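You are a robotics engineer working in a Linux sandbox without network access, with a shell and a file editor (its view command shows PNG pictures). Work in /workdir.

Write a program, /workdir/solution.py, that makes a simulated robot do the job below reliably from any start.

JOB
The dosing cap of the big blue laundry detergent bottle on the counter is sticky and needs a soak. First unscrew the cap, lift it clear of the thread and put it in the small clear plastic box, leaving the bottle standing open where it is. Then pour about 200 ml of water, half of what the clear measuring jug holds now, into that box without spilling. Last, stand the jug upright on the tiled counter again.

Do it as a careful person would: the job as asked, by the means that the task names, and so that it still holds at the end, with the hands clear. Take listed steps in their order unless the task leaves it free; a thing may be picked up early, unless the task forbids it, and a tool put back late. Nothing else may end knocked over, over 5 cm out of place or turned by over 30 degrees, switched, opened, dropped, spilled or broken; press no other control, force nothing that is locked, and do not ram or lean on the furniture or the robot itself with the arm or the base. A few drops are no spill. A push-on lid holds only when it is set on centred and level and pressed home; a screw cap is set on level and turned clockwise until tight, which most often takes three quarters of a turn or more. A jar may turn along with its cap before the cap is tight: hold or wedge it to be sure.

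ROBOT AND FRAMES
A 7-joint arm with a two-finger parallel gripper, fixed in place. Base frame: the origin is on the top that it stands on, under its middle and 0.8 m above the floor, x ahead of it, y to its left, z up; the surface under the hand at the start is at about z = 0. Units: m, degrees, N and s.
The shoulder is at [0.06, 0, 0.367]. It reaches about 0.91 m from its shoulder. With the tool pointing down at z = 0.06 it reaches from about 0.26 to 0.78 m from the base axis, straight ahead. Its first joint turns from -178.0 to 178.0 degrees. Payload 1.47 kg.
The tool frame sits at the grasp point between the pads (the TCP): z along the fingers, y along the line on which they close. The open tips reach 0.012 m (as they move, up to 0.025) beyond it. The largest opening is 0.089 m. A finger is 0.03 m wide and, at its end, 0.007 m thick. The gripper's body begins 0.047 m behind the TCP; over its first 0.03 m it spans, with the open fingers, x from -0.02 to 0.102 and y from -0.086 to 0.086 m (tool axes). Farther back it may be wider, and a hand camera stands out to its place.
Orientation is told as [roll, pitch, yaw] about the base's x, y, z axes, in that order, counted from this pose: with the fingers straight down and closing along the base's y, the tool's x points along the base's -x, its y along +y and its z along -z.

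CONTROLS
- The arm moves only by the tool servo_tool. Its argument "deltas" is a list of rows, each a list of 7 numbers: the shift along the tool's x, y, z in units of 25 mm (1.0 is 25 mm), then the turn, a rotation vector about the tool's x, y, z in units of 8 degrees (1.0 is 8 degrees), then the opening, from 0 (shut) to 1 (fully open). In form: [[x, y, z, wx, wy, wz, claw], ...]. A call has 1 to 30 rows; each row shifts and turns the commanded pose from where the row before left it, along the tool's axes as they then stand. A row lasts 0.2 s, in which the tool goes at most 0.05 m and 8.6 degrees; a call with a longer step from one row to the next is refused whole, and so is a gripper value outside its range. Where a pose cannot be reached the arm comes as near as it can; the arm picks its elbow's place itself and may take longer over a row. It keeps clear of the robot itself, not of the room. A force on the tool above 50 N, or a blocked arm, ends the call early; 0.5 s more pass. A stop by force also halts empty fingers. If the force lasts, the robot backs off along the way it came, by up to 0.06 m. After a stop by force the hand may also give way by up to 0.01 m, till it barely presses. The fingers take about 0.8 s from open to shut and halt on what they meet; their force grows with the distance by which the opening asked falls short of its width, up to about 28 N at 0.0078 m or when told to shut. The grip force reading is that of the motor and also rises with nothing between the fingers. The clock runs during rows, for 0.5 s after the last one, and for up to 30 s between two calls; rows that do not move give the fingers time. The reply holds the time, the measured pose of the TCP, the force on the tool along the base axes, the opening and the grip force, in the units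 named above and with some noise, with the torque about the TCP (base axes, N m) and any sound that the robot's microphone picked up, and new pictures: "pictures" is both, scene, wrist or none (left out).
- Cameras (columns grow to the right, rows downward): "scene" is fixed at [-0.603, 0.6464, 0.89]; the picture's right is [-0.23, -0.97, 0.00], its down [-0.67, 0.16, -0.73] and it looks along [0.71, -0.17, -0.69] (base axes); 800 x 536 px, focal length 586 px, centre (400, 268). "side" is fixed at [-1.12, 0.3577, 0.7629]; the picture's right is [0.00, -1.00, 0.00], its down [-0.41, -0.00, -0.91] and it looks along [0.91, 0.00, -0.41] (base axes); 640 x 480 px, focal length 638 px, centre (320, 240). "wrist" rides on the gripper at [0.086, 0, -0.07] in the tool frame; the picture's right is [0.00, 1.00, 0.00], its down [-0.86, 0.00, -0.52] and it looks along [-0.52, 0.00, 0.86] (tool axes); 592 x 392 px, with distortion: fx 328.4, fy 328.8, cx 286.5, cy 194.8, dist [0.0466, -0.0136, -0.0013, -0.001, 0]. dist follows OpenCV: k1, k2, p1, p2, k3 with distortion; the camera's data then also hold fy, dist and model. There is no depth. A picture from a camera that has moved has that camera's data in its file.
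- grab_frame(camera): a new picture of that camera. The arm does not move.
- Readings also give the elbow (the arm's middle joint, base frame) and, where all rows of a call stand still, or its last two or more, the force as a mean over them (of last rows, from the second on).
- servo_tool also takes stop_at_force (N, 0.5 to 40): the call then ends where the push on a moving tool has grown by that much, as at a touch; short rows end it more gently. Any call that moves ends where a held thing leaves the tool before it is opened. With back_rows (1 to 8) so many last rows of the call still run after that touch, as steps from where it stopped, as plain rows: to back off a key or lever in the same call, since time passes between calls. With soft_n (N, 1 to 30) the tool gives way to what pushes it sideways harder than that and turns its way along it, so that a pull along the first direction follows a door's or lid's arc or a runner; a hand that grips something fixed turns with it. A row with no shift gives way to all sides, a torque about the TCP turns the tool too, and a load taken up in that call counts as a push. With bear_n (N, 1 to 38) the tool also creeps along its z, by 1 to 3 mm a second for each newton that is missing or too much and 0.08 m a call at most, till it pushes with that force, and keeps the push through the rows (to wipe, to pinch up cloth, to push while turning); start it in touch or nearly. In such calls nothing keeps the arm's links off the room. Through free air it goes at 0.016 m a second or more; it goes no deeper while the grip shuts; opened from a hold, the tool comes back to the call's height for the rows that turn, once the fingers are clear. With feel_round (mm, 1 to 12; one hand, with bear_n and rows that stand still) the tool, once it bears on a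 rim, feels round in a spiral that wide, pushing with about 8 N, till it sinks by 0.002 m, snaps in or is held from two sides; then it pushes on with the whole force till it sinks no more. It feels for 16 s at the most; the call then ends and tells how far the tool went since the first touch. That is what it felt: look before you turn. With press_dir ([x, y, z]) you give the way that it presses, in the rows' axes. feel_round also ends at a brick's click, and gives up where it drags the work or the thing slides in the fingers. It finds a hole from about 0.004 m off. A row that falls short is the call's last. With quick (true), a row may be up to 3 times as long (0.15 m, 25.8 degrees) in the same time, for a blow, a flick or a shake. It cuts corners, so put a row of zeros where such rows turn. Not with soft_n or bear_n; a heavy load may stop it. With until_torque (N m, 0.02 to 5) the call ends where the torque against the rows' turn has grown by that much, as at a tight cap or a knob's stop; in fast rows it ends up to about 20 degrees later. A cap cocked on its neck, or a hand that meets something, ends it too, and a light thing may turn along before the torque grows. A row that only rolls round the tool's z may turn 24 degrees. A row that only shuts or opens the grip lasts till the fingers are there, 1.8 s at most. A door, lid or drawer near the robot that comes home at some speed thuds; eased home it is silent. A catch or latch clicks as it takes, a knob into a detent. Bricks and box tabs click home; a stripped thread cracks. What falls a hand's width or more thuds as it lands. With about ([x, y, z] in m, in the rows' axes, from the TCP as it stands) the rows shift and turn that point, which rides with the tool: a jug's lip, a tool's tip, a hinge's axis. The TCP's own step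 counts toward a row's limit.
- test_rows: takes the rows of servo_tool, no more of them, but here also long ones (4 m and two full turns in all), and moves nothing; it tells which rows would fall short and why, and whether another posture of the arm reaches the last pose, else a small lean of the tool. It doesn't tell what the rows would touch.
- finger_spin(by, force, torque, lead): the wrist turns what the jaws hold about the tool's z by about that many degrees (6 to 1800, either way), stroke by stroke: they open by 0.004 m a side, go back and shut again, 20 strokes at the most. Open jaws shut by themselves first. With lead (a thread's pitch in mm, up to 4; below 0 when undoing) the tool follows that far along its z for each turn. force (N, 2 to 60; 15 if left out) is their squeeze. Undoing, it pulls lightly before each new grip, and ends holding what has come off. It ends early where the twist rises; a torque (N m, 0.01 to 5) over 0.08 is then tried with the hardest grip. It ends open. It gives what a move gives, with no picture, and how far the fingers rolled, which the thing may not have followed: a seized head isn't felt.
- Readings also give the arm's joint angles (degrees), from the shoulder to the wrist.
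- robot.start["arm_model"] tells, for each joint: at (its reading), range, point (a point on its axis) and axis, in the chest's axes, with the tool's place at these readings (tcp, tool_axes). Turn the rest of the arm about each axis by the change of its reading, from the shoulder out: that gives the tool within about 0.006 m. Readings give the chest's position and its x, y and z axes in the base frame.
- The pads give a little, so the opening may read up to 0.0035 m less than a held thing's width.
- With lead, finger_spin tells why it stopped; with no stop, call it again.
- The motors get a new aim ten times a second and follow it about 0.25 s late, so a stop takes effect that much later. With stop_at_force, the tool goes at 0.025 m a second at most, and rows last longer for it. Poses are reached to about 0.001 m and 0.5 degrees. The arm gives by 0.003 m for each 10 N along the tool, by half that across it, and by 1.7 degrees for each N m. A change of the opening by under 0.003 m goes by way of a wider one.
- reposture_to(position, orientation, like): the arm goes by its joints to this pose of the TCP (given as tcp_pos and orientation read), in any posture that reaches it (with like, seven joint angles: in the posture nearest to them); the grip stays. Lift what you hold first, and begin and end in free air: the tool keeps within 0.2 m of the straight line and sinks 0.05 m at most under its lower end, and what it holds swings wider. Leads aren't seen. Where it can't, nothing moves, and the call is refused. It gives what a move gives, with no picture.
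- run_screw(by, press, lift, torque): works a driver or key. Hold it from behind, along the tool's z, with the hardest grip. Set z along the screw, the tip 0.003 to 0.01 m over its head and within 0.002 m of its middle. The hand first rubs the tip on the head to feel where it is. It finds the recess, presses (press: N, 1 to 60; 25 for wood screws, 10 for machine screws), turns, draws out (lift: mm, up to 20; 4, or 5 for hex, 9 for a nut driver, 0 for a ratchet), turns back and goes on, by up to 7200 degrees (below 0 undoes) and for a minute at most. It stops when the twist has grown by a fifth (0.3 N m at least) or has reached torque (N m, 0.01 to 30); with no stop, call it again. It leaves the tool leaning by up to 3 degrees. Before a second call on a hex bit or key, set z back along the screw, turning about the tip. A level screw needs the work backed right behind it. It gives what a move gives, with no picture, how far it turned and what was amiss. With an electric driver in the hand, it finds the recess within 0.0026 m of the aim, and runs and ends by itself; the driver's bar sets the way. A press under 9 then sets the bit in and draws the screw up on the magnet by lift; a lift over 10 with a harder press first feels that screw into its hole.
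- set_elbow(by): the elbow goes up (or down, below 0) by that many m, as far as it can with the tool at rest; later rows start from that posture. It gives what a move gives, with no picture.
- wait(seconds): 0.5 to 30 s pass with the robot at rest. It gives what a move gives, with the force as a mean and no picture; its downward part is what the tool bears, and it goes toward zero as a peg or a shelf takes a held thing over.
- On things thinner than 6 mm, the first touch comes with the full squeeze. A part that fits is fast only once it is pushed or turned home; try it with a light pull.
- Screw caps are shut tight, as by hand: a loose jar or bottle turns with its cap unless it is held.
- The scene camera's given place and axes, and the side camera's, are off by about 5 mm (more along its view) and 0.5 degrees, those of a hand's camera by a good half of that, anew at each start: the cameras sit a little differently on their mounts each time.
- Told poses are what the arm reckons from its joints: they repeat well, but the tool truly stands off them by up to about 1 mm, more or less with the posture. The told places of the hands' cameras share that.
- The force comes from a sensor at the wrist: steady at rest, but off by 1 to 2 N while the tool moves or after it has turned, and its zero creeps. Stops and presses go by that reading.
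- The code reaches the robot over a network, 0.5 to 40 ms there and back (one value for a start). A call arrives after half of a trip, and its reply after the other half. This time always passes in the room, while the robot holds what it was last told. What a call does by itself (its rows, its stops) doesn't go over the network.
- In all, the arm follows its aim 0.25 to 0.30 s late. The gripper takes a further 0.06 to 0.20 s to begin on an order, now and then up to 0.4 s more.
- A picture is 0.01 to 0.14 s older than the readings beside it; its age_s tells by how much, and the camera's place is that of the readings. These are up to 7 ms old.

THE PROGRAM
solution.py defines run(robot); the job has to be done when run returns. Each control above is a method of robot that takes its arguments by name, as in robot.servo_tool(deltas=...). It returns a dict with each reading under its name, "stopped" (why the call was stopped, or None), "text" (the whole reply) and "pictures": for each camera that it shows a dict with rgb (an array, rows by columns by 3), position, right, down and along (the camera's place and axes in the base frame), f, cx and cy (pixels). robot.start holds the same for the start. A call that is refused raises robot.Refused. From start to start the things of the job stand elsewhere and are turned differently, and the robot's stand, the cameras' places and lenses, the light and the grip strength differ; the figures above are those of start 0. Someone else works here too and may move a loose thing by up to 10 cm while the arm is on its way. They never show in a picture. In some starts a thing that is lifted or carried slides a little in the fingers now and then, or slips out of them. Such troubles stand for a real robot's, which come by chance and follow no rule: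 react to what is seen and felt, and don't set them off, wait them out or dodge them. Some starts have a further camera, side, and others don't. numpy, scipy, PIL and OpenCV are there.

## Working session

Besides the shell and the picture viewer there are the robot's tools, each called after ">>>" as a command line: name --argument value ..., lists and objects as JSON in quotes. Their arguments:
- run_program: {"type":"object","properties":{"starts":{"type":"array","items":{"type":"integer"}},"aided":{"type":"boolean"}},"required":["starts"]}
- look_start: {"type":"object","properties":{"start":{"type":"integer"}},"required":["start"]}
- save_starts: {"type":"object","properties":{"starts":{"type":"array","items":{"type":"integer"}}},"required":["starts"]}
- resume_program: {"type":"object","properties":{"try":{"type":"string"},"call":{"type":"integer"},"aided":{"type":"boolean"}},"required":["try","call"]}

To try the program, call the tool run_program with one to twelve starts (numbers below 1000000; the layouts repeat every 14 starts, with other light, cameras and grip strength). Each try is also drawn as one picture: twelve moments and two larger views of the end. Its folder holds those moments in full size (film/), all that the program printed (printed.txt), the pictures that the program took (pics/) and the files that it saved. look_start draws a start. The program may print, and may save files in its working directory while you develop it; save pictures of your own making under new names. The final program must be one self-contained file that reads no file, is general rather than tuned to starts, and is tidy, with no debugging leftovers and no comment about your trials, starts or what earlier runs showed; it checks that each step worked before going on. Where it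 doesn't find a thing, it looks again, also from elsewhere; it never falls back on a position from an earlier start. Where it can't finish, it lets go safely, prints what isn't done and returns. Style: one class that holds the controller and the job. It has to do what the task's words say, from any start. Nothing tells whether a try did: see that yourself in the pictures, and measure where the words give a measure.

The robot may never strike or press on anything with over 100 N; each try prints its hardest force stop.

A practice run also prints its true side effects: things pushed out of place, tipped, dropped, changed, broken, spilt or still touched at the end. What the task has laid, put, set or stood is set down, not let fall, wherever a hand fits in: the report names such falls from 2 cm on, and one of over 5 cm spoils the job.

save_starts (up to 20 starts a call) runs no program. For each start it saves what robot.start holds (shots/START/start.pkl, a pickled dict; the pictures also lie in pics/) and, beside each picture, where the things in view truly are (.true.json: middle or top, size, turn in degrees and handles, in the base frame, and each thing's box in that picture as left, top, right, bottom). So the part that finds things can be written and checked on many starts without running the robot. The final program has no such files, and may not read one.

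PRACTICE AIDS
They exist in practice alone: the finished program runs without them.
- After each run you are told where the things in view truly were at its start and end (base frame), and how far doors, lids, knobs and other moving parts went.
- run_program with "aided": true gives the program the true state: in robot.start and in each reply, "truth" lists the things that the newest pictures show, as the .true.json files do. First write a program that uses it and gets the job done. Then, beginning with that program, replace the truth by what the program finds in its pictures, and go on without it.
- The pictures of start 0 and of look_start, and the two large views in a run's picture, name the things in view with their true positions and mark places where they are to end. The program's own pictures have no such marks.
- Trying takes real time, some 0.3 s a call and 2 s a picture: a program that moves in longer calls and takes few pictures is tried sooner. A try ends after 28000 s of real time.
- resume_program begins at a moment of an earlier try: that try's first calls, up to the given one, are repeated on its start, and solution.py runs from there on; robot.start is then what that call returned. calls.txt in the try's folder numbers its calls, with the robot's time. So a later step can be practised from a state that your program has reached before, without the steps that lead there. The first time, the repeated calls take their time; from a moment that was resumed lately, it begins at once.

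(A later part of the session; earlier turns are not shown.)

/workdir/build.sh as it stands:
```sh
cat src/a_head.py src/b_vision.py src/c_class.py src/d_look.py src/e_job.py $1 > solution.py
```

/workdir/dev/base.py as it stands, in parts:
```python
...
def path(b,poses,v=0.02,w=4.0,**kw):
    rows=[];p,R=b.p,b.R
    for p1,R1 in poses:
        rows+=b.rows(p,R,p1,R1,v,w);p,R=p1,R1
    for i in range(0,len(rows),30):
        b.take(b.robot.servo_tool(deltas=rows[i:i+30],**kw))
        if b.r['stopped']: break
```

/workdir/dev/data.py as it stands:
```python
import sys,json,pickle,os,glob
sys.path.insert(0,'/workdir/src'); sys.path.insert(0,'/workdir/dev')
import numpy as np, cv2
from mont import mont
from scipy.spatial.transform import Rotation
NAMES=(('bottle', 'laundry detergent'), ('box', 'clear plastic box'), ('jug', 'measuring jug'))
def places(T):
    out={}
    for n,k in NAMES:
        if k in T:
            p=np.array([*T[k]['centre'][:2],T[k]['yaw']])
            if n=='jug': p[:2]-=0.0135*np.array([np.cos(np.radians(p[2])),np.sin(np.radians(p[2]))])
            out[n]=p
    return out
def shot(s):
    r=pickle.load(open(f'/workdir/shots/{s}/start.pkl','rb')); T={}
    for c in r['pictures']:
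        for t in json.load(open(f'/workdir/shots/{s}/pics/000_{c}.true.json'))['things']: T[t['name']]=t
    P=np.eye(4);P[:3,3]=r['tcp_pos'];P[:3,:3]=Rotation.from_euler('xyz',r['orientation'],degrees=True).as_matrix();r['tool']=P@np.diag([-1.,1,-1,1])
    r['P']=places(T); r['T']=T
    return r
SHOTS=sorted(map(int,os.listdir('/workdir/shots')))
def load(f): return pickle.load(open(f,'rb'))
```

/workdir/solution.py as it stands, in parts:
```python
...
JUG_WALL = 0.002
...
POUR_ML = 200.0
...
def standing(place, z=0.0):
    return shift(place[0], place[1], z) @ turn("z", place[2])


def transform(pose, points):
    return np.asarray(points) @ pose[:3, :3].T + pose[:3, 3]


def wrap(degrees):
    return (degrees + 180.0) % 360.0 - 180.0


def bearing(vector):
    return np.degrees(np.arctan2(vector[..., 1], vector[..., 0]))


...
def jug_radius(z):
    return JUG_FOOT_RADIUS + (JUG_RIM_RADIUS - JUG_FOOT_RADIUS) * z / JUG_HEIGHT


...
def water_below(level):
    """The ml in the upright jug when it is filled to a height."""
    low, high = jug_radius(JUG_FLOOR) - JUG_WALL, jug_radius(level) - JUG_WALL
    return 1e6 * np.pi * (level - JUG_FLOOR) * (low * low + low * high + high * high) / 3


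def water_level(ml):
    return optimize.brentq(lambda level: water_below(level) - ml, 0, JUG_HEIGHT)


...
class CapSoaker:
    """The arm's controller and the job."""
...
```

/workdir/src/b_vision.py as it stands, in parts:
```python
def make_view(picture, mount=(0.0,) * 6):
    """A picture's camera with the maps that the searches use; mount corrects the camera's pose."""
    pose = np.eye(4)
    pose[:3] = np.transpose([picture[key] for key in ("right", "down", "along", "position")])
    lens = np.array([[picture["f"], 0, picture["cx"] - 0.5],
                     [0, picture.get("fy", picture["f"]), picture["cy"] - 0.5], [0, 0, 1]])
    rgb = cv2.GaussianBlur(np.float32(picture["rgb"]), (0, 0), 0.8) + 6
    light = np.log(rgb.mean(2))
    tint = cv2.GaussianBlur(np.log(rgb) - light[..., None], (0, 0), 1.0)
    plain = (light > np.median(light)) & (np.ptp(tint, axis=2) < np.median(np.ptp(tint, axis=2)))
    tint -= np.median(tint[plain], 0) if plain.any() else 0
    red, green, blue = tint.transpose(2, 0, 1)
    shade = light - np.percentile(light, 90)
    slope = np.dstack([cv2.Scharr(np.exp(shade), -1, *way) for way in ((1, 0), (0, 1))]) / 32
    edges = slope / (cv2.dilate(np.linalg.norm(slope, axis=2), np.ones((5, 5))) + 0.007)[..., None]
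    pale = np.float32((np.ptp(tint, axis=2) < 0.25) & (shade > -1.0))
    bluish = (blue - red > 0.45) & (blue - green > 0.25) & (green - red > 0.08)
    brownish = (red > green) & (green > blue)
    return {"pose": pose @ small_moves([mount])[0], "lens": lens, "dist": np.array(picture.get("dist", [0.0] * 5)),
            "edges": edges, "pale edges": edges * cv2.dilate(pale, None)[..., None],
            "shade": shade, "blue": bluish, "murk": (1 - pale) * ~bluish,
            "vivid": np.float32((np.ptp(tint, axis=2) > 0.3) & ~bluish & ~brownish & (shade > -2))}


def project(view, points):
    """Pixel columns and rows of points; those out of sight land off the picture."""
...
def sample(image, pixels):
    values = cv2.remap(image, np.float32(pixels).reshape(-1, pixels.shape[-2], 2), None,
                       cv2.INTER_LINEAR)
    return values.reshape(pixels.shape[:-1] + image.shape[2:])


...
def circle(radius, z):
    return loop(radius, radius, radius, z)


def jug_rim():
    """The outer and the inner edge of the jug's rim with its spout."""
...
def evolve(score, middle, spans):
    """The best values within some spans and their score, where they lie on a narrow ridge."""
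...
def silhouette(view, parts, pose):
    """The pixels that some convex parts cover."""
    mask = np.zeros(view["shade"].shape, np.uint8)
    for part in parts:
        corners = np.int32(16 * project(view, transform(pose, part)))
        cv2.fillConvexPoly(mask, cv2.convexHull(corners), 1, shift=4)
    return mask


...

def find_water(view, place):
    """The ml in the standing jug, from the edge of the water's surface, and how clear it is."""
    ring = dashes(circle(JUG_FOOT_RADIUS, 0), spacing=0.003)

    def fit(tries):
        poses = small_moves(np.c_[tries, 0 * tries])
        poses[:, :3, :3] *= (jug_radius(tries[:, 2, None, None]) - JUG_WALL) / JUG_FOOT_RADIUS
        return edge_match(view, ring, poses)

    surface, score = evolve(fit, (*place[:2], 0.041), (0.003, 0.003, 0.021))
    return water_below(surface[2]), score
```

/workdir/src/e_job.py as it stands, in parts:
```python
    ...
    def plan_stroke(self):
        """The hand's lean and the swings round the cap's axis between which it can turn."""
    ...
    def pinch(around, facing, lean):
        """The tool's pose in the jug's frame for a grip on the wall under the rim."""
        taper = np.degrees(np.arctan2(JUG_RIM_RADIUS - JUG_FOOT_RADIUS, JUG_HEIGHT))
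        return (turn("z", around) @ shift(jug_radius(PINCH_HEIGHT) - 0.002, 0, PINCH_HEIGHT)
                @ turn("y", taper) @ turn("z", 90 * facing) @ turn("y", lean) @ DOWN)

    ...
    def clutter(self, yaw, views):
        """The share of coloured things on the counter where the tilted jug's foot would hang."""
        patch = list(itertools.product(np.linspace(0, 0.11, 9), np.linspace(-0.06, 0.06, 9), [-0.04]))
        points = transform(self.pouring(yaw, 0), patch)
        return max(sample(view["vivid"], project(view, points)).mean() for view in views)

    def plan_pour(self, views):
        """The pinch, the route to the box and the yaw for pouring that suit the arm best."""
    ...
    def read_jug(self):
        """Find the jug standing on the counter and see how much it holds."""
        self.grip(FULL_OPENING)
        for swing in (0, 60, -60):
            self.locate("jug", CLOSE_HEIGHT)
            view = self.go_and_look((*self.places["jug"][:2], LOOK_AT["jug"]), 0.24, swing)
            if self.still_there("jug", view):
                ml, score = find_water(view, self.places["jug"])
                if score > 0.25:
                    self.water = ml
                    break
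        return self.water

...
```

View /workdir/pics/w1.png

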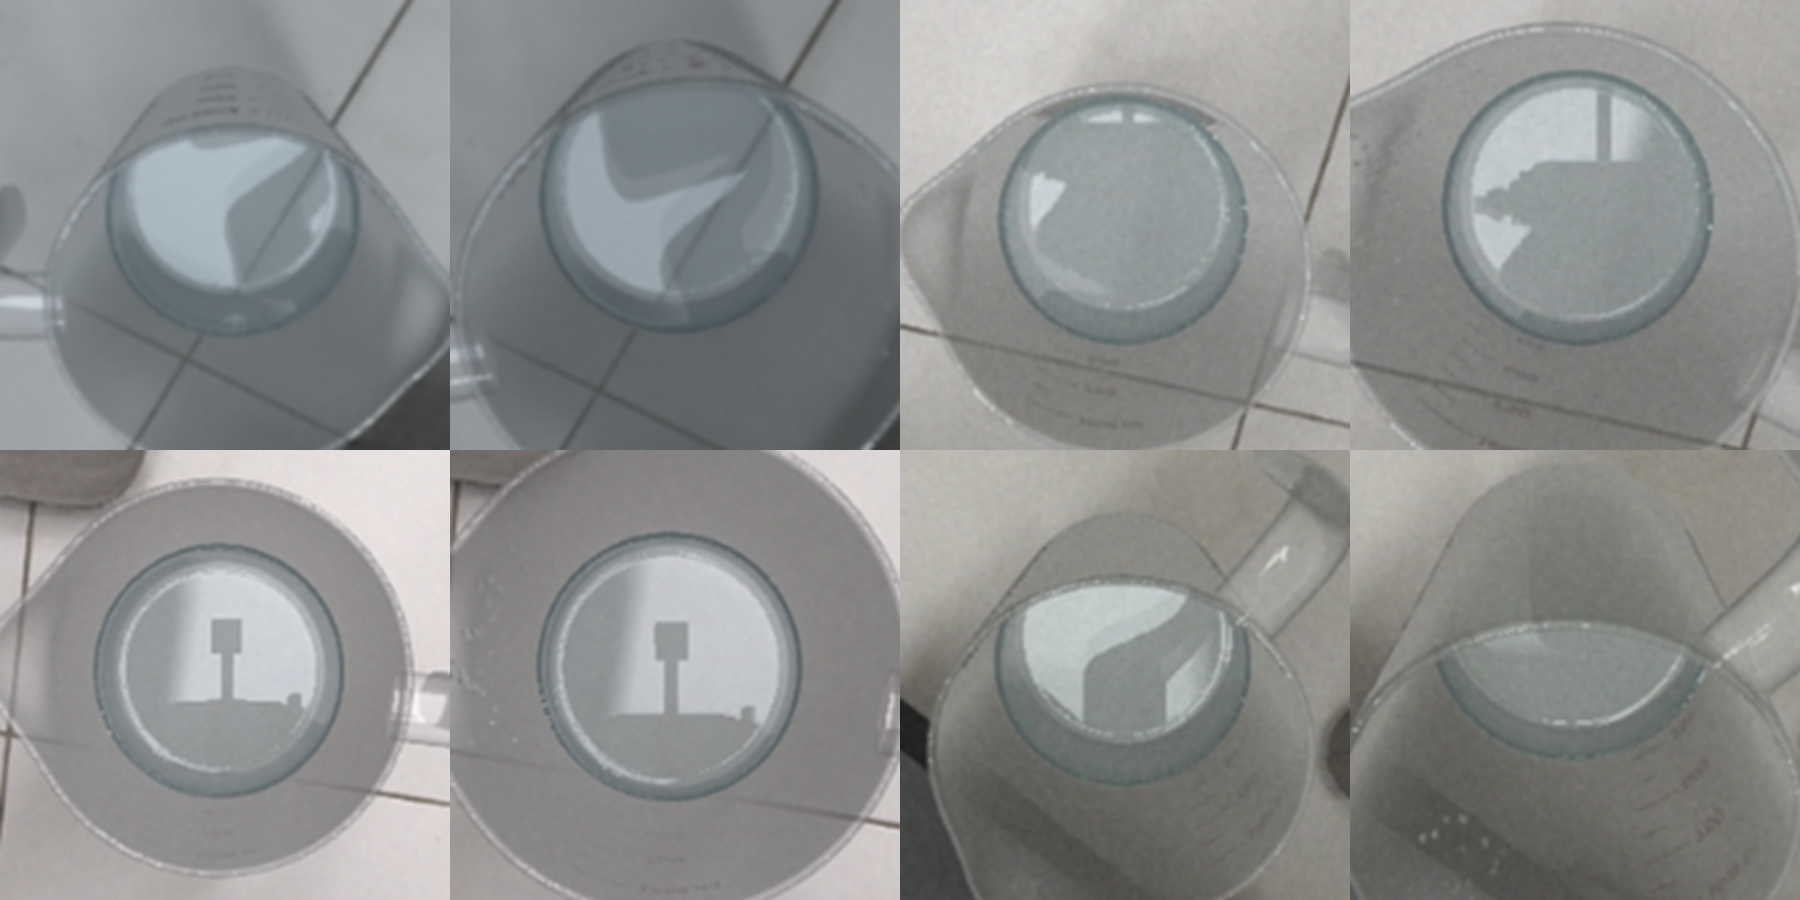

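```bash
cd /workdir && python - <<'E'
import re
s=open('src/b_vision.py').read()
s=s.replace('''            "shade": shade, "blue": bluish, "murk": (1 - pale) * ~bluish,''','''            "blue": bluish, "teal": (green + blue) / 2 - red, "murk": (1 - pale) * ~bluish,''')
s=s.replace('np.zeros(view["shade"].shape, np.uint8)','np.zeros(view["blue"].shape, np.uint8)')
i=s.index('def find_water')
s=s[:i]+'''def find_water(view, place):
    """The ml in the standing jug, from the teal edge of its water, and how distinct that is."""
    level = water_level(POUR_ML)
    rays = circle(1.0, 0.0)
    mouth = cv2.erode(silhouette(view, [jug_rim()[:, 0]], standing(place)), np.ones((15, 15)))
    rays = rays[sample(mouth, project(view, (*place[:2], level) + jug_radius(level) * rays)) > 0]
    if len(rays) < 30:
        return 0.0, 0.0

    def fit(centres):
        radii = jug_radius(centres[:, 2, None, None]) - JUG_WALL
        inner, outer = (sample(view["teal"], project(view, centres[:, None] + (radii + d) * rays))
                        for d in (-0.001, 0.001))
        return (inner - outer).mean(1)

    surface, score = evolve(fit, (*place[:2], 0.04), (0.004, 0.004, 0.028))
    return water_below(surface[2]), score


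'''
open('src/b_vision.py','w').write(s)
E
sh build.sh src/z_log.py; cd dev; cat > t_water.py <<'E'
from data import *
sys.path.insert(0,'/workdir')
from solution import *
MO={r:np.r_[m[:3],0,0,m[3]] for r,m in load('mounts.pkl').items()}
for r in MO:
    out=r[8:]
    for f in sorted(glob.glob(r+'/*.pkl')):
        d=load(f)
        if 'jug' in f and d['opening']>.08:
            v=make_view(d['pic'],MO[r]); P=d['P']['jug']
            eye=v['pose'][:3,3]; ang=np.degrees(np.arctan2(np.hypot(*(eye[:2]-P[:2])),eye[2]-.05))
            ml,s=find_water(v,P); out+=f'  [{ang:.0f}deg {ml:.0f} {s:.3f}]'
    print(out)
E
python t_water.py
```

```text
012_start0  [11deg 398 0.045]  [11deg 398 0.044]  [11deg 215 0.050]
012_start1  [19deg 409 0.036]  [19deg 405 0.038]  [18deg 262 0.045]
012_start11  [20deg 403 0.033]  [20deg 403 0.032]  [19deg 213 0.037]
012_start12  [12deg 392 0.043]  [12deg 392 0.044]  [12deg 217 0.050]
012_start13  [2deg 399 0.036]  [2deg 400 0.036]
012_start2  [11deg 392 0.044]  [12deg 396 0.045]  [10deg 246 0.053]
012_start3  [3deg 400 0.043]  [2deg 401 0.044]  [2deg 216 0.048]
012_start4  [20deg 402 0.037]  [20deg 397 0.038]  [18deg 282 0.040]
012_start5  [20deg 401 0.041]  [20deg 411 0.040]  [19deg 224 0.042]
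012_start6  [2deg 399 0.044]
012_start7  [20deg 403 0.038]  [20deg 397 0.039]  [19deg 225 0.043]
012_start8  [2deg 394 0.041]  [3deg 397 0.041]  [3deg 218 0.045]
009_start9  [2deg 391 0.042]  [2deg 390 0.042]  [2deg 232 0.047]
010_start10  [20deg 401 0.041]  [20deg 403 0.043]  [27deg 245 0.047]
010_start16  [11deg 390 0.036]  [11deg 392 0.035]  [10deg 200 0.041]
```

```bash
cd /workdir && sed -i 's/if score > 0.25:/if score > 0.018:/' src/e_job.py && sh build.sh src/z_log.py; cd dev; cat > plan_test.py <<'E'
from data import *
sys.path.insert(0,'/workdir')
from solution import *
import time
from multiprocessing import Pool
class R:
    def __init__(s,r): s.start=r
def one(s):
    r=shot(s); a=CapSoaker(R(r)); a.places=dict(r['P'])
    if len(a.places)<3: return f'{s} missing'
    box=standing(a.places['box']); end=np.sign((box[:2,3]-a.shoulder[:2])@box[:2,1]); a.free_end=-end*box[:2,1]
    t=time.process_time(); st=a.plan_stroke(); t1=time.process_time()
    v=make_view(r['pictures']['scene'])
    try: pinch,route,yaw=a.plan_pour([v])
    except RuntimeError as e: return f'{s} {e}'
    around=bearing(pinch[:3,3]); 
    lean=np.degrees(np.arccos(-pinch[2,2])); cam=transform(pinch,(0.086,0,-.07))
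    sw=np.sum(wrap(np.diff([bearing(p[:3,0]) for p in route])))
    return f'{s} L{s%14} stroke {st} around {around:.0f} lean {lean:.0f} camx {cam[0]-pinch[0,3]:.2f} h {route[6][2,3]:.2f} yaw-box {wrap(yaw-bearing(a.free_end)):.0f} swing {sw:.0f} clutter {a.clutter(yaw,[v]):.2f} t {t1-t:.1f} {time.process_time()-t1:.1f}'
if __name__=='__main__':
    cv2.setNumThreads(1)
    with Pool(2) as p: print(*p.map(one,range(14)),sep='\n')
E
OMP_NUM_THREADS=1 python plan_test.py
```

```text
0 L0 stroke (np.int64(20), np.int64(-39), np.int64(39)) around 90 lean 25 camx -0.05 h 0.11 yaw-box -12 swing -102 clutter 0.00 t 0.3 2.0
1 L1 stroke (np.int64(0), np.int64(-105), np.int64(105)) around -90 lean 25 camx -0.05 h 0.11 yaw-box -42 swing 30 clutter 0.00 t 0.2 1.2
2 L2 stroke (np.int64(60), np.int64(-33), np.int64(33)) around 90 lean 25 camx -0.05 h 0.11 yaw-box -12 swing -179 clutter 0.00 t 0.4 2.3
3 L3 stroke (np.int64(0), np.int64(-105), np.int64(105)) around 90 lean 25 camx -0.05 h 0.11 yaw-box 33 swing 42 clutter 0.00 t 0.3 2.2
4 L4 stroke (np.int64(0), np.int64(-105), np.int64(105)) around 90 lean 13 camx -0.07 h 0.11 yaw-box -42 swing -138 clutter 0.00 t 0.2 1.5
5 L5 stroke (np.int64(0), np.int64(-105), np.int64(105)) around 90 lean 4 camx -0.09 h 0.33 yaw-box 108 swing 192 clutter 0.00 t 0.2 1.3
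6 L6 stroke (np.int64(0), np.int64(-105), np.int64(105)) around -90 lean 25 camx -0.05 h 0.11 yaw-box -117 swing 43 clutter 0.00 t 0.3 2.3
7 L7 stroke (np.int64(0), np.int64(-105), np.int64(105)) around 70 lean 25 camx -0.04 h 0.11 yaw-box 93 swing -64 clutter 0.00 t 0.2 1.7
8 L8 stroke (np.int64(0), np.int64(-105), np.int64(105)) around 70 lean 25 camx -0.04 h 0.11 yaw-box 63 swing 80 clutter 0.00 t 0.2 2.6
9 L9 stroke (np.int64(0), np.int64(-105), np.int64(105)) around 90 lean 25 camx -0.05 h 0.11 yaw-box 48 swing 42 clutter 0.00 t 0.2 2.3
10 L10 stroke (np.int64(20), np.int64(-60), np.int64(60)) around 70 lean 25 camx -0.04 h 0.33 yaw-box -12 swing -231 clutter 0.00 t 0.5 4.7
11 L11 stroke (np.int64(0), np.int64(-105), np.int64(105)) around 105 lean 25 camx -0.05 h 0.11 yaw-box 78 swing 9 clutter 0.00 t 0.2 1.9
12 L12 stroke (np.int64(0), np.int64(-105), np.int64(105)) around 70 lean 13 camx -0.06 h 0.11 yaw-box 18 swing -61 clutter 0.00 t 0.2 1.3
13 L13 stroke (np.int64(0), np.int64(-105), np.int64(105)) around 90 lean 4 camx -0.09 h 0.11 yaw-box -102 swing -159 clutter 0.00 t 0.2 1.4
```

>>> run_program --starts '[0,6,12]'

```text
start 0: the program ran to its end; ended at 89 s after 48 calls; force stops 0; side effects: none; picture: runs/018_start0/film.png
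truly, at the start (base frame, m): laundry detergent middle [0.08, 0.755, 0.142], turned 124.0 degrees; lid middle [0.08, 0.755, 0.267], turned 124.0 degrees; clear plastic box middle [0.297, 0.586, 0.03], turned -78.0 degrees; measuring jug middle [0.169, 0.389, 0.073], turned -78.0 degrees; tiled counter top [0.24, 0.25, 0.0], turned -90.0 degrees; bottle cap middle [0.504, 0.376, 0.229], turned -140.0 degrees; bottle cap middle [0.592, 0.417, 0.319], turned -125.0 degrees; shoe soap bottle middle [0.504, 0.376, 0.117], turned -140.0 degrees
truly, at the end (base frame, m): laundry detergent middle [0.067, 0.776, 0.142], turned 168.0 degrees; lid middle [0.067, 0.776, 0.268], turned -58.0 degrees; clear plastic box middle [0.297, 0.586, 0.03], turned -78.0 degrees; measuring jug middle [0.169, 0.389, 0.073], turned -78.0 degrees; tiled counter top [0.24, 0.25, 0.0], turned -90.0 degrees; spray head middle [0.419, 0.883, 0.305], turned to 0.0 degrees (shut -25.0, open 30.0)
truly, parts that move: spray head turns from -25 (shut) to 30 (open) degrees: 0 at the start, 0 to 0 on the way, 0 at the end; tap gooseneck turns from -20 (shut) to 15 (open) degrees: 0 at the start, 0 to 0 on the way, 0 at the end
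Stopped: the fingers didn't close on the cap. Not done: unscrew the cap, put the cap in the box, pour the water, stand the jug on the counter.

start 6: the program ran to its end; ended at 21 s after 14 calls; force stops 0; side effects: none; picture: runs/018_start6/film.png
truly, at the start (base frame, m): laundry detergent middle [0.012, -0.219, 0.142], turned 144.0 degrees; lid middle [0.012, -0.219, 0.267], turned 144.0 degrees; clear plastic box middle [0.347, -0.314, 0.03], turned -78.0 degrees; measuring jug middle [0.036, -0.62, 0.073], turned 32.0 degrees; tiled counter top [0.29, -0.65, 0.0], turned -90.0 degrees; spray head middle [0.469, -0.017, 0.305], turned to 0.0 degrees (shut -25.0, open 30.0); bottle cap middle [0.554, -0.524, 0.229], turned -140.0 degrees; bottle cap middle [0.642, -0.483, 0.319], turned -125.0 degrees; tap gooseneck middle [0.566, -0.006, 0.404], turned to 0.0 degrees (shut -20.0, open 15.0)
truly, at the end (base frame, m): laundry detergent middle [0.012, -0.219, 0.142], turned 144.0 degrees; lid middle [0.012, -0.219, 0.267], turned 144.0 degrees; clear plastic box middle [0.347, -0.314, 0.03], turned -78.0 degrees; measuring jug middle [0.036, -0.62, 0.073], turned 32.0 degrees; tiled counter top [0.29, -0.65, 0.0], turned -90.0 degrees
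truly, parts that move: spray head turns from -25 (shut) to 30 (open) degrees: 0 at the start, 0 to 0 on the way, 0 at the end; tap gooseneck turns from -20 (shut) to 15 (open) degrees: 0 at the start, 0 to 0 on the way, 0 at the end
Stopped: a move ended early (the arm was blocked (forearm on the robot's body); the commanded pose is now the measured one). Not done: unscrew the cap, put the cap in the box, pour the water, stand the jug on the counter.

start 12: the program ran to its end; ended at 216 s after 103 calls; force stops 0; side effects: none; picture: runs/018_start12/film.png
truly, at the start (base frame, m): laundry detergent middle [0.497, 0.038, 0.142], turned -171.0 degrees; lid middle [0.497, 0.038, 0.267], turned -171.0 degrees; clear plastic box middle [0.313, 0.347, 0.03], turned 12.0 degrees; measuring jug middle [0.461, 0.173, 0.073], turned 1.0 degrees; tiled counter top [0.65, 0.29, 0.0], turned 0.0 degrees
truly, at the end (base frame, m): laundry detergent middle [0.497, 0.038, 0.142], turned -171.0 degrees; lid middle [0.309, 0.367, 0.028], turned 173.0 degrees; clear plastic box middle [0.314, 0.347, 0.03], turned 12.0 degrees; measuring jug middle [0.462, 0.172, 0.073], turned -2.0 degrees; tiled counter top [0.65, 0.29, 0.0], turned 0.0 degrees; bottle cap middle [0.524, 0.554, 0.229], turned -50.0 degrees; clear lid middle [0.309, 0.346, 0.002], turned 12.0 degrees
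truly, parts that move: spray head turns from -25 (shut) to 30 (open) degrees: 0 at the start, 0 to 0 on the way, 0 at the end; tap gooseneck turns from -20 (shut) to 15 (open) degrees: 0 at the start, 0 to 0 on the way, 0 at the end; right insole heel turns from -75 (shut) to 75 (open) degrees: 0 at the start, 0 to 0 on the way, 0 at the end; tap spout turns from -70 (shut) to 70 (open) degrees: 0 at the start, 0 to 0 on the way, 0 at the end; tap lever turns from 0 (shut) to 90 (open) degrees: 0 at the start, 0 to 0 on the way, 0 at the end; right insole toe turns from -75 (shut) to 75 (open) degrees: -0 at the start, -0 to -0 on the way, -0 at the end
Done: the cap soaks in about 206 ml and the jug stands again.
```

```bash
cd /workdir && cut -c1-260 runs/018_start0/log.txt; echo; cut -c1-300 runs/018_start6/log.txt
```

```text
look 1 scene | 0.0 0.2929 0.3118 0.4844 o 0.0 -0.1 0.0 F 0.0 0.0 0.0 M 0.0 0.0 0.0 op 0.0888 0.1 q 45 -16 6 108 2 88 -128 
sightings bottle view -> (((0.086 0.766 126.000) 0.903)) | 0.0 0.2929 0.3118 0.4844 o 0.0 -0.1 0.0 F 0.0 0.0 0.0 M 0.0 0.0 0.0 op 0.0888 0.1 q 45 -16 6 108 2 88 -128 
look 2 side | 0.0 0.2929 0.3118 0.4844 o 0.0 -0.1 0.0 F 0.0 0.0 0.0 M 0.0 0.0 0.0 op 0.0888 0.1 q 45 -16 6 108 2 88 -128 
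sightings bottle view -> (((0.075 0.751 124.000) 0.967)) | 0.0 0.2929 0.3118 0.4844 o 0.0 -0.1 0.0 F 0.0 0.0 0.0 M 0.0 0.0 0.0 op 0.0888 0.1 q 45 -16 6 108 2 88 -128 
look 3 scene | 0.0 0.2929 0.3118 0.4844 o 0.0 -0.1 0.0 F 0.0 0.0 0.0 M 0.0 0.0 0.0 op 0.0888 0.1 q 45 -16 6 108 2 88 -128 
sightings box view -> (((0.299 0.603 102.300) 0.432) ((0.276 0.598 102.600) 0.273) ((-0.104 0.292 90.900) 0.224) ((-0.035 0.291 90.900) 0.231)) | 0.0 0.2929 0.3118 0.4844 o 0.0 -0.1 0.0 F 0.0 0.0 0.0 M 0.0 0.0 0.0 op 0.0888 0.1 q 45 -16 6 108 2 88 -128 
look 4 side | 0.0 0.2929 0.3118 0.4844 o 0.0 -0.1 0.0 F 0.0 0.0 0.0 M 0.0 0.0 0.0 op 0.0888 0.1 q 45 -16 6 108 2 88 -128 
sightings box view -> (((-0.037 0.263 90.300) 0.305) ((0.297 0.584 101.700) 0.330) ((-0.104 0.263 90.000) 0.256) ((0.240 0.404 96.000) 0.256)) | 0.0 0.2929 0.3118 0.4844 o 0.0 -0.1 0.0 F 0.0 0.0 0.0 M 0.0 0.0 0.0 op 0.0888 0.1 q 45 -16 6 108 2 88 -128 
look 5 scene | 0.0 0.2929 0.3118 0.4844 o 0.0 -0.1 0.0 F 0.0 0.0 0.0 M 0.0 0.0 0.0 op 0.0888 0.1 q 45 -16 6 108 2 88 -128 
sightings jug view -> (((0.167 0.415 -78.000) 0.341) ((0.881 0.382 -104.250) 0.177) ((0.574 -0.022 91.500) 0.201) ((0.711 0.413 26.250) 0.142)) | 0.0 0.2929 0.3118 0.4844 o 0.0 -0.1 0.0 F 0.0 0.0 0.0 M 0.0 0.0 0.0 op 0.0888 0.1 q 45 -16 6 108 2 88 -128 
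look 6 side | 0.0 0.2929 0.3118 0.4844 o 0.0 -0.1 0.0 F 0.0 0.0 0.0 M 0.0 0.0 0.0 op 0.0888 0.1 q 45 -16 6 108 2 88 -128 
sightings jug view -> (((0.168 0.398 -82.500) 0.321) ((0.270 0.575 105.750) 0.150) ((0.225 0.405 -87.750) 0.184) ((-0.131 0.658 -6.000) 0.105)) | 0.0 0.2929 0.3118 0.4844 o 0.0 -0.1 0.0 F 0.0 0.0 0.0 M 0.0 0.0 0.0 op 0.0888 0.1 q 45 -16 6 108 2 88 -128 
grip 0.089 -> 0.089 | 8.7 0.2928 0.3119 0.4844 o 0.0 -0.1 0.0 F 0.2 0.1 -0.1 M -0.01 0.03 0.0 op 0.0888 0.0 q 45 -16 6 108 2 88 -128 
reposture (68.386 12.035 0.000 86.905 -0.000 61.063 0.007) -> None | 12.1 0.2876 0.5753 0.46 o 0.1 20.1 -111.5 F 0.7 0.9 0.4 M -0.14 0.11 0.02 op 0.0888 0.1 q 66 12 3 87 -1 61 0 
follow (T(0.288 0.575 0.460)) 0.040 8.000 -> True | 13.3 0.2876 0.575 0.4596 o 0.1 20.1 -111.5 F 0.5 1.1 0.5 M -0.19 0.08 0.01 op 0.0888 0.1 q 66 12 3 87 -1 61 0 
look 7 wrist | 13.3 0.2876 0.575 0.4596 o 0.1 20.1 -111.5 F 0.5 1.1 0.5 M -0.19 0.08 0.01 op 0.0888 0.1 q 66 12 3 87 -1 61 0 
sightings box view (0.299 0.603 102.300) 0.350 -> (((0.297 0.587 101.700) 0.437) ((0.321 0.592 101.700) 0.355) ((0.278 0.583 100.500) 0.316) ((0.079 0.566 90.000) 0.251)) | 13.3 0.2876 0.575 0.4596 o 0.1 20.1 -111.5 F 0.5 1.1 0.5 M -0.19 0.08 0.01 op 0.0888 0.
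locate box -> view | 13.3 0.2876 0.575 0.4596 o 0.1 20.1 -111.5 F 0.5 1.1 0.5 M -0.19 0.08 0.01 op 0.0888 0.1 q 66 12 3 87 -1 61 0 
follow (T(0.074 0.667 0.460)) 0.040 8.000 -> True | 16.8 0.0736 0.6664 0.4596 o 0.1 29.8 -91.1 F 0.4 0.9 0.2 M -0.13 0.05 0.04 op 0.0888 0.0 q 77 16 14 88 -5 48 3 
look 8 wrist | 16.8 0.0736 0.6664 0.4596 o 0.1 29.8 -91.1 F 0.4 0.9 0.2 M -0.13 0.05 0.04 op 0.0888 0.0 q 77 16 14 88 -5 48 3 
sightings bottle view (0.075 0.751 124.000) 0.350 -> (((0.079 0.751 126.000) 0.973)) | 16.8 0.0736 0.6664 0.4596 o 0.1 29.8 -91.1 F 0.4 0.9 0.2 M -0.13 0.05 0.04 op 0.0888 0.0 q 77 16 14 88 -5 48 3 
locate bottle -> view | 16.8 0.0736 0.6664 0.4596 o 0.1 29.8 -91.1 F 0.4 0.9 0.2 M -0.13 0.05 0.04 op 0.0888 0.0 q 77 16 14 88 -5 48 3 
reposture (75.567 -32.030 0.000 131.050 0.004 60.983 0.007) -> None | 19.8 0.1587 0.3821 0.4601 o -0.1 20.2 -104.3 F 0.7 1.3 0.5 M -0.22 0.1 0.03 op 0.0888 0.0 q 73 -32 2 131 2 61 -2 
follow (T(0.158 0.383 0.460)) 0.040 8.000 -> True | 21.0 0.1586 0.3839 0.4601 o -0.1 20.0 -104.8 F 0.6 1.1 0.3 M -0.17 0.09 0.02 op 0.0888 0.0 q 73 -32 2 131 2 61 -1 
look 9 wrist | 21.0 0.1586 0.3839 0.4601 o -0.1 20.0 -104.8 F 0.6 1.1 0.3 M -0.17 0.09 0.02 op 0.0888 0.0 q 73 -32 2 131 2 61 -1 
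sightings jug view (0.167 0.415 -78.000) 0.350 -> (((0.166 0.402 -77.250) 0.474) ((0.201 0.081 -40.500) 0.144) ((0.147 0.404 -96.000) 0.121) ((0.266 0.569 54.750) 0.125)) | 21.0 0.1586 0.3839 0.4601 o -0.1 20.0 -104.8 F 0.6 1.1 0.3 M -0.17 0.09 0.02 op 0.0888 
locate jug -> view | 21.0 0.1586 0.3839 0.4601 o -0.1 20.0 -104.8 F 0.6 1.1 0.3 M -0.17 0.09 0.02 op 0.0888 0.0 q 73 -32 2 131 2 61 -1 
plan_stroke -> (20 -42 42) | 21.0 0.1586 0.3839 0.4601 o -0.1 20.0 -104.8 F 0.6 1.1 0.3 M -0.17 0.09 0.02 op 0.0888 0.0 q 73 -32 2 131 2 61 -1 
reposture (88.531 33.120 0.000 65.989 -0.002 60.884 0.007) -> None | 27.2 0.0788 0.7098 0.4007 o 0.1 20.1 -91.4 F 0.3 0.7 0.5 M -0.12 0.04 0.01 op 0.0888 0.1 q 87 33 2 66 -2 61 1 
follow (T(0.078 0.710 0.388)) 0.040 8.000 -> True | 29.1 0.078 0.7102 0.3874 o 0.0 19.7 -91.5 F 0.5 0.9 0.2 M -0.14 0.08 0.03 op 0.0888 0.2 q 87 33 2 68 -2 59 1 
look 10 wrist | 29.1 0.078 0.7102 0.3874 o 0.0 19.7 -91.5 F 0.5 0.9 0.2 M -0.14 0.08 0.03 op 0.0888 0.2 q 87 33 2 68 -2 59 1 
sightings bottle view (0.079 0.751 126.000) 0.110 -> (((0.082 0.756 124.000) 0.951)) | 29.1 0.078 0.7102 0.3874 o 0.0 19.7 -91.5 F 0.5 0.9 0.2 M -0.14 0.08 0.03 op 0.0888 0.2 q 87 33 2 68 -2 59 1 
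still_there bottle view -> True | 29.1 0.078 0.7102 0.3874 o 0.0 19.7 -91.5 F 0.5 0.9 0.2 M -0.14 0.08 0.03 op 0.0888 0.2 q 87 33 2 68 -2 59 1 
follow (T(0.066 0.740 0.336)) 0.040 8.000 -> True | 31.9 0.0657 0.7398 0.3356 o -0.1 19.8 -133.7 F 0.7 1.2 0.5 M -0.2 0.12 -0.01 op 0.0888 0.1 q 98 50 -10 47 -7 69 48 
look 11 wrist | 31.9 0.0657 0.7398 0.3356 o -0.1 19.8 -133.7 F 0.7 1.2 0.5 M -0.2 0.12 -0.01 op 0.0888 0.1 q 98 50 -10 47 -7 69 48 
sightings bottle view (0.082 0.756 124.000) 0.110 -> (((0.079 0.753 124.000) 0.953)) | 31.9 0.0657 0.7398 0.3356 o -0.1 19.8 -133.7 F 0.7 1.2 0.5 M -0.2 0.12 -0.01 op 0.0888 0.1 q 98 50 -10 47 -7 69 48 
still_there bottle view -> True | 31.9 0.0657 0.7398 0.3356 o -0.1 19.8 -133.7 F 0.7 1.2 0.5 M -0.2 0.12 -0.01 op 0.0888 0.1 q 98 50 -10 47 -7 69 48 
follow (T(0.069 0.742 0.317)) 0.020 8.000 -> True | 34.4 0.0681 0.7421 0.3161 o -0.1 19.8 -133.6 F 0.8 1.3 0.7 M -0.21 0.15 -0.01 op 0.0888 0.1 q 98 50 -10 50 -8 66 48 
follow (T(0.079 0.753 0.275)) (stop_at_force 6) -> True | 36.7 0.0785 0.7531 0.2733 o -0.1 19.8 -133.6 F -0.1 0.0 -0.1 M 0.01 -0.02 0.0 op 0.0888 0.1 q 97 54 -9 50 -7 62 48 
look 12 wrist | 36.7 0.0785 0.7531 0.2733 o -0.1 19.8 -133.6 F -0.1 0.0 -0.1 M 0.01 -0.02 0.0 op 0.0888 0.1 q 97 54 -9 50 -7 62 48 
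sightings bottle view -> (((0.079 0.756 122.000) 0.947)) | 36.7 0.0785 0.7531 0.2733 o -0.1 19.8 -133.6 F -0.1 0.0 -0.1 M 0.01 -0.02 0.0 op 0.0888 0.1 q 97 54 -9 50 -7 62 48 
bottle_turn -> -2.000 | 36.7 0.0785 0.7531 0.2733 o -0.1 19.8 -133.6 F -0.1 0.0 -0.1 M 0.01 -0.02 0.0 op 0.0888 0.1 q 97 54 -9 50 -7 62 48 
grip 0 -> 0.057 | 39.3 0.0782 0.7532 0.2738 o -0.2 19.8 -133.6 F -0.1 -0.2 0.0 M 0.02 -0.02 0.0 op 0.0568 28.1 q 97 54 -9 50 -7 62 48 
twist 0 1 (bear_n 22) (soft_n 1) (press_dir (-0.339 0.003 0.941)) -> None | 42.2 0.0781 0.7532 0.2737 o -0.1 19.9 -133.5 F 0.4 0.0 21.4 M 0.05 -0.02 -0.04 op 0.0568 28.2 q 97 54 -9 50 -8 62 48 
twist 6 1 (bear_n 22) (soft_n 2) (press_dir (-0.339 0.003 0.941)) -> None | 44.0 0.0784 0.7532 0.2738 o -0.1 19.9 -128.8 F 0.2 -0.2 21.9 M 0.07 0.05 -0.65 op 0.0568 27.7 q 96 53 -8 53 -8 60 44 
twist 18 3 (bear_n 22) (soft_n 3) (press_dir (-0.339 0.003 0.941)) -> None | 45.8 0.0789 0.7529 0.2739 o -0.1 19.9 -110.3 F -0.1 -2.9 21.7 M 0.07 -0.19 -0.29 op 0.0568 27.6 q 91 48 -1 61 -8 52 24 
twist 0 1 (bear_n 1) (soft_n 3) (press_dir (-0.339 0.003 0.941)) -> None | 48.7 0.0786 0.7528 0.274 o 0.0 19.9 -110.3 F 0.5 2.9 1.8 M 0.08 0.02 -0.05 op 0.0564 27.6 q 91 48 -1 61 -8 52 24 
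grip 0.075 -> 0.075 | 49.9 0.0783 0.751 0.271 o 0.0 19.9 -110.3 F 0.0 -0.1 -0.3 M 0.03 -0.01 0.0 op 0.0748 0.1 q 91 48 -1 63 -8 51 24 
follow (T(0.079 0.753 0.275)) 0.040 8.000 -> True | 51.5 0.0788 0.7514 0.272 o -0.2 20.0 -133.6 F -0.2 0.0 -0.4 M 0.01 -0.04 -0.01 op 0.0748 0.1 q 96 53 -8 52 -8 61 49 
look 13 wrist | 51.5 0.0788 0.7514 0.272 o -0.2 20.0 -133.6 F -0.2 0.0 -0.4 M 0.01 -0.04 -0.01 op 0.0748 0.1 q 96 53 -8 52 -8 61 49 
sightings bottle view -> (((0.080 0.757 124.000) 0.952)) | 51.5 0.0788 0.7514 0.272 o -0.2 20.0 -133.6 F -0.2 0.0 -0.4 M 0.01 -0.04 -0.01 op 0.0748 0.1 q 96 53 -8 52 -8 61 49 
bottle_turn -> 0.000 | 51.5 0.0788 0.7514 0.272 o -0.2 20.0 -133.6 F -0.2 0.0 -0.4 M 0.01 -0.04 -0.01 op 0.0748 0.1 q 96 53 -8 52 -8 61 49 
grip 0 -> 0.057 | 53.7 0.077 0.7522 0.2733 o -0.3 20.1 -133.3 F -1.7 4.0 0.0 M 0.15 0.17 0.0 op 0.0568 27.4 q 96 53 -8 52 -8 61 49 
follow (T(0.079 0.753 0.276)) 0.040 8.000 -> True | 56.9 0.0826 0.7536 0.2745 o 0.5 19.7 -49.4 F 4.0 -0.9 -4.7 M 0.27 -0.32 -0.08 op 0.0568 28.1 q 75 56 22 50 -5 62 -44 
grip 0.075 -> 0.075 | 58.5 0.0823 0.7541 0.2746 o 0.5 19.8 -49.2 F -0.3 -0.6 -0.8 M 0.12 -0.02 -0.03 op 0.0752 0.0 q 75 56 22 50 -5 62 -44 
follow (T(0.079 0.753 0.275)) 0.040 8.000 -> True | 61.7 0.0758 0.752 0.2769 o -0.2 19.7 -133.3 F -0.2 0.1 -0.3 M -0.01 -0.04 -0.02 op 0.0752 0.1 q 96 54 -6 50 -10 62 49 
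grip 0 -> 0.057 | 63.6 0.0768 0.7518 0.2773 o -0.1 19.7 -133.4 F 0.9 -4.6 1.8 M -0.03 0.0 -0.02 op 0.0572 27.7 q 96 54 -6 50 -10 63 49 
follow (T(0.079 0.753 0.276)) 0.040 8.000 -> True | 66.7 0.0862 0.7545 0.2792 o 1.0 19.3 -49.9 F 5.7 -1.1 2.9 M 0.2 -0.54 -0.14 op 0.0572 28.1 q 74 56 23 49 -6 63 -43 
grip 0.075 -> 0.075 | 69.0 0.0888 0.7546 0.2785 o 0.5 19.7 -50.1 F -0.4 -0.5 -0.9 M 0.11 -0.03 -0.03 op 0.0752 0.0 q 74 56 23 48 -6 63 -43 
follow (T(0.079 0.753 0.275)) 0.040 8.000 -> True | 72.2 0.0727 0.752 0.271 o -0.5 19.1 -133.0 F -0.1 0.1 -0.2 M 0.0 -0.02 0.0 op 0.0752 0.0 q 95 54 -5 50 -10 62 49 
grip 0 -> 0.058 | 73.8 0.0748 0.7509 0.2734 o -0.4 19.2 -133.1 F 1.2 -4.1 2.0 M -0.02 -0.04 -0.12 op 0.058 27.8 q 95 54 -5 51 -10 62 49 
follow (T(0.079 0.753 0.276)) 0.040 8.000 -> True | 77.0 0.0801 0.7541 0.2743 o 0.3 19.9 -49.5 F -0.1 2.2 -5.3 M 0.26 -0.34 -0.04 op 0.058 27.6 q 74 56 24 50 -7 62 -43 
grip 0.075 -> 0.075 | 79.0 0.0794 0.7548 0.2742 o 0.4 19.8 -49.4 F -0.5 -0.7 -0.6 M 0.13 -0.06 -0.04 op 0.0748 0.1 q 74 57 24 49 -7 62 -43 
follow (T(0.079 0.753 0.275)) 0.040 8.000 -> True | 82.2 0.0777 0.7533 0.2784 o -0.3 20.1 -133.3 F -4.0 0.1 2.0 M 0.1 0.04 0.15 op 0.0756 2.7 q 94 54 -4 50 -12 62 50 
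grip 0 -> 0.051 | 83.9 0.0759 0.755 0.2825 o -0.8 20.5 -133.7 F -5.5 0.0 6.7 M 0.17 -0.03 0.1 op 0.0508 27.7 q 95 54 -4 50 -12 62 50 
grip 0.076 -> 0.076 | 85.9 0.0745 0.7545 0.2806 o -0.6 20.6 -133.8 F -2.8 1.4 -2.4 M -0.02 -0.02 0.05 op 0.076 0.9 q 95 54 -4 50 -12 62 51 
follow (T(0.061 0.736 0.344)) 0.020 -> True | 87.7 0.0636 0.7355 0.3413 o -0.2 19.9 -133.6 F 0.0 0.0 -0.1 M -0.01 0.0 -0.02 op 0.0756 0.0 q 96 48 -4 50 -12 69 50 
follow (T(0.064 0.721 0.400)) 0.040 8.000 -> True | 89.2 0.0634 0.7207 0.3996 o -0.2 19.9 -133.6 F 0.0 -0.3 -0.5 M 0.04 -0.03 0.0 op 0.0756 0.0 q 96 45 -4 44 -12 77 49 

look 1 scene | 0.0 0.3267 -0.3272 0.456 o 0.1 0.1 0.0 F 0.0 0.0 0.0 M 0.0 0.0 0.0 op 0.0888 0.1 q -42 -11 -8 107 -1 84 130 
sightings bottle view -> (((0.015 -0.216 148.000) 0.906)) | 0.0 0.3267 -0.3272 0.456 o 0.1 0.1 0.0 F 0.0 0.0 0.0 M 0.0 0.0 0.0 op 0.0888 0.1 q -42 -11 -8 107 -1 84 130 
look 2 side | 0.0 0.3267 -0.3272 0.456 o 0.1 0.1 0.0 F 0.0 0.0 0.0 M 0.0 0.0 0.0 op 0.0888 0.1 q -42 -11 -8 107 -1 84 130 
sightings bottle view -> (((0.011 -0.219 144.000) 0.969)) | 0.0 0.3267 -0.3272 0.456 o 0.1 0.1 0.0 F 0.0 0.0 0.0 M 0.0 0.0 0.0 op 0.0888 0.1 q -42 -11 -8 107 -1 84 130 
look 3 scene | 0.0 0.3267 -0.3272 0.456 o 0.1 0.1 0.0 F 0.0 0.0 0.0 M 0.0 0.0 0.0 op 0.0888 0.1 q -42 -11 -8 107 -1 84 130 
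sightings box view -> (((0.353 -0.312 101.700) 0.499) ((0.331 -0.316 100.500) 0.345) ((-0.074 -0.643 0.000) 0.260) ((-0.100 -0.643 -0.300) 0.220)) | 0.0 0.3267 -0.3272 0.456 o 0.1 0.1 0.0 F 0.0 0.0 0.0 M 0.0 0.0 0.0 op 0.0888 0.1 q -42 -11 -8 107 -1 84 130 
look 4 side | 0.0 0.3267 -0.3272 0.456 o 0.1 0.1 0.0 F 0.0 0.0 0.0 M 0.0 0.0 0.0 op 0.0888 0.1 q -42 -11 -8 107 -1 84 130 
sightings box view -> (((0.348 -0.310 102.000) 0.331) ((0.851 -0.399 112.200) 0.290) ((0.635 0.528 138.000) 0.193) ((0.887 -0.471 105.300) 0.168)) | 0.0 0.3267 -0.3272 0.456 o 0.1 0.1 0.0 F 0.0 0.0 0.0 M 0.0 0.0 0.0 op 0.0888 0.1 q -42 -11 -8 107 -1 84 130 
look 5 scene | 0.0 0.3267 -0.3272 0.456 o 0.1 0.1 0.0 F 0.0 0.0 0.0 M 0.0 0.0 0.0 op 0.0888 0.1 q -42 -11 -8 107 -1 84 130 
sightings jug view -> (((0.026 -0.628 34.500) 0.391) ((0.634 -0.948 87.750) 0.238) ((0.415 -0.288 139.500) 0.151) ((0.230 -0.825 165.000) 0.128)) | 0.0 0.3267 -0.3272 0.456 o 0.1 0.1 0.0 F 0.0 0.0 0.0 M 0.0 0.0 0.0 op 0.0888 0.1 q -42 -11 -8 107 -1 84 130 
look 6 side | 0.0 0.3267 -0.3272 0.456 o 0.1 0.1 0.0 F 0.0 0.0 0.0 M 0.0 0.0 0.0 op 0.0888 0.1 q -42 -11 -8 107 -1 84 130 
sightings jug view -> (((0.024 -0.628 33.000) 0.375) ((-0.131 -0.379 11.250) 0.104) ((0.232 -0.825 36.000) 0.091) ((0.843 -0.401 -12.000) 0.152)) | 0.0 0.3267 -0.3272 0.456 o 0.1 0.1 0.0 F 0.0 0.0 0.0 M 0.0 0.0 0.0 op 0.0888 0.1 q -42 -11 -8 107 -1 84 130 
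grip 0.089 -> 0.089 | 8.7 0.3268 -0.3271 0.456 o 0.1 0.1 0.0 F -0.1 0.0 -0.3 M -0.01 -0.01 0.0 op 0.0888 0.0 q -42 -11 -8 107 -1 84 130 
follow (T(0.333 -0.290 0.460)) 0.040 8.000 -> True | 13.4 0.3322 -0.29 0.4599 o 0.0 20.2 133.2 F -1.4 3.5 0.4 M -0.47 -0.18 -0.1 op 0.0888 0.1 q -20 -34 -20 130 -16 62 13 
look 7 wrist | 13.4 0.3322 -0.29 0.4599 o 0.0 20.2 133.2 F -1.4 3.5 0.4 M -0.47 -0.18 -0.1 op 0.0888 0.1 q -20 -34 -20 130 -16 62 13 
sightings box view (0.353 -0.312 101.700) 0.350 -> (((0.345 -0.313 102.600) 0.501) ((0.368 -0.308 102.300) 0.403) ((0.152 -0.211 -0.300) 0.301) ((0.326 -0.317 102.000) 0.363)) | 13.4 0.3322 -0.29 0.4599 o 0.0 20.2 133.2 F -1.4 3.5 0.4 M -0.47 -0.18 -0.1 op 0.0888 0.1 q -20 -34 -20 130 -16 62 13 
locate box -> view | 13.4 0.3322 -0.29 0.4599 o 0.0 20.2 133.2 F -1.4 3.5 0.4 M -0.47 -0.18 -0.1 op 0.0888 0.1 q -20 -34 -20 130 -16 62 13 
follow (T(0.126 -0.277 0.479)) 0.040 8.000 -> True | 16.8 0.1261 -0.2765 0.4781 o -3.0 20.3 105.0 F -0.9 3.1 0.3 M -0.41 -0.11 -0.04 op 0.0888 0.1 q -41 -60 -20 139 -22 79 21 
grip 0.114 -> 0.089 | 19.6 0.0458 -0.1576 0.561 o 36.4 14.1 67.8 F -1.1 1.2 -0.9 M -0.12 -0.05 0.08 op 0.0888 0.0 q -80 -47 17 120 -26 120 37 
follow (T(0.090 -0.160 0.616)) 0.020 -> True | 21.3 0.0897 -0.1608 0.6153 o 36.3 14.2 67.7 F -1.1 1.2 -1.3 M -0.12 -0.01 0.08 op 0.0888 0.2 q -83 -38 23 104 -25 128 38 
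```

```bash
cd /workdir && cat runs/018_start6/calls.txt | cut -c1-400 | tail -8; ls runs/018_start6/film; grep -rhoi "[^|]*short[^|]*" runs/*/log.txt runs/*/printed.txt runs/*/calls.txt | cut -c1-250| sort | uniq -c | head; grep -n "def unscrew" -A45 dev/e_job_aided_old.py | head -90
```

```text
6 6.4 s grab_frame
7 8.7 s servo_tool
8 13.4 s servo_tool
9 13.4 s grab_frame
10 16.8 s servo_tool
11 18.8 s reposture_to
12 19.6 s servo_tool
13 21.3 s servo_tool
00_0s.png
01_0s.png
02_0s.png
03_2s.png
04_2s.png
05_5s.png
06_5s.png
07_13s.png
08_13s.png
09_19s.png
10_19s.png
11_21s.png
45:    def unscrew_cap(self):
46-        lean, first, last = self.plan_stroke()
47-        self.grip(FULL_OPENING)
48-        self.travel(self.cap_grip(lean, 0) @ shift(z=-0.12))
49-        self.check("bottle")
50-        lean, first, last = self.plan_stroke()
51-        self.log("stroke", lean, first, last)
52-        self.travel(self.cap_grip(lean, first) @ shift(z=-0.065))
53-        self.check("bottle")
54-        self.move([self.cap_grip(lean, first) @ shift(z=-d) for d in (0.065, 0.03)], 0.02)
55-        self.log("near")
56-        self.follow([self.cap_grip(lean, first)], stop_at_force=6)
57-        self.log("at")
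58-        self.check("bottle")
59-        self.grip(0)
60-        self.log("gripped")
61-        down = (-self.tool[2, :3]).tolist()
62-        self.twist(0, 1, bear_n=22, soft_n=1, press_dir=down)
63-        self.log("pressed")
64-        self.twist(6, 1, bear_n=22, soft_n=2, press_dir=down)
65-        self.log("6")
66-        self.twist(24, 3, bear_n=22, soft_n=3, press_dir=down)
67-        self.log("30")
68-        self.twist(0, 1, bear_n=1, soft_n=3, press_dir=down)
69-        self.log("eased")
70-        self.check("bottle")
71-        turned = 30
72-        while turned < 900:
73-            self.grip(0.075)
74-            self.aim = self.tool
75-            self.move([self.cap_grip(lean, first + 30 if turned == 30 else last)])
76-            self.check("bottle")
77-            self.move([self.cap_grip(lean, a) for a in np.linspace(first + 30 if turned == 30 else last, first, 4)[1:]])
78-            self.log("back")
79-            self.grip(0)
80-            self.move([shift(z=0.004 * (a - first) / 360) @ self.cap_grip(lean, a) for a in np.linspace(first, last, 4)[1:]])
81-            turned += last - first
82-            self.log("turned", turned)
83-            if turned > 300 and self.follow([shift(z=0.012) @ self.aim], stop_at_force=5):
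84-                break
85-            self.log("pulled")
86-        self.held = "cap"
87-        self.check("bottle")
88-        self.follow([shift(z=CAP_TOP - CAP_GRIP_DEPTH + 0.055 - self.tool[2, 3]) @ self.tool], stop_at_force=8)
89-        self.log("lifted")
90-        self.check("bottle")
```

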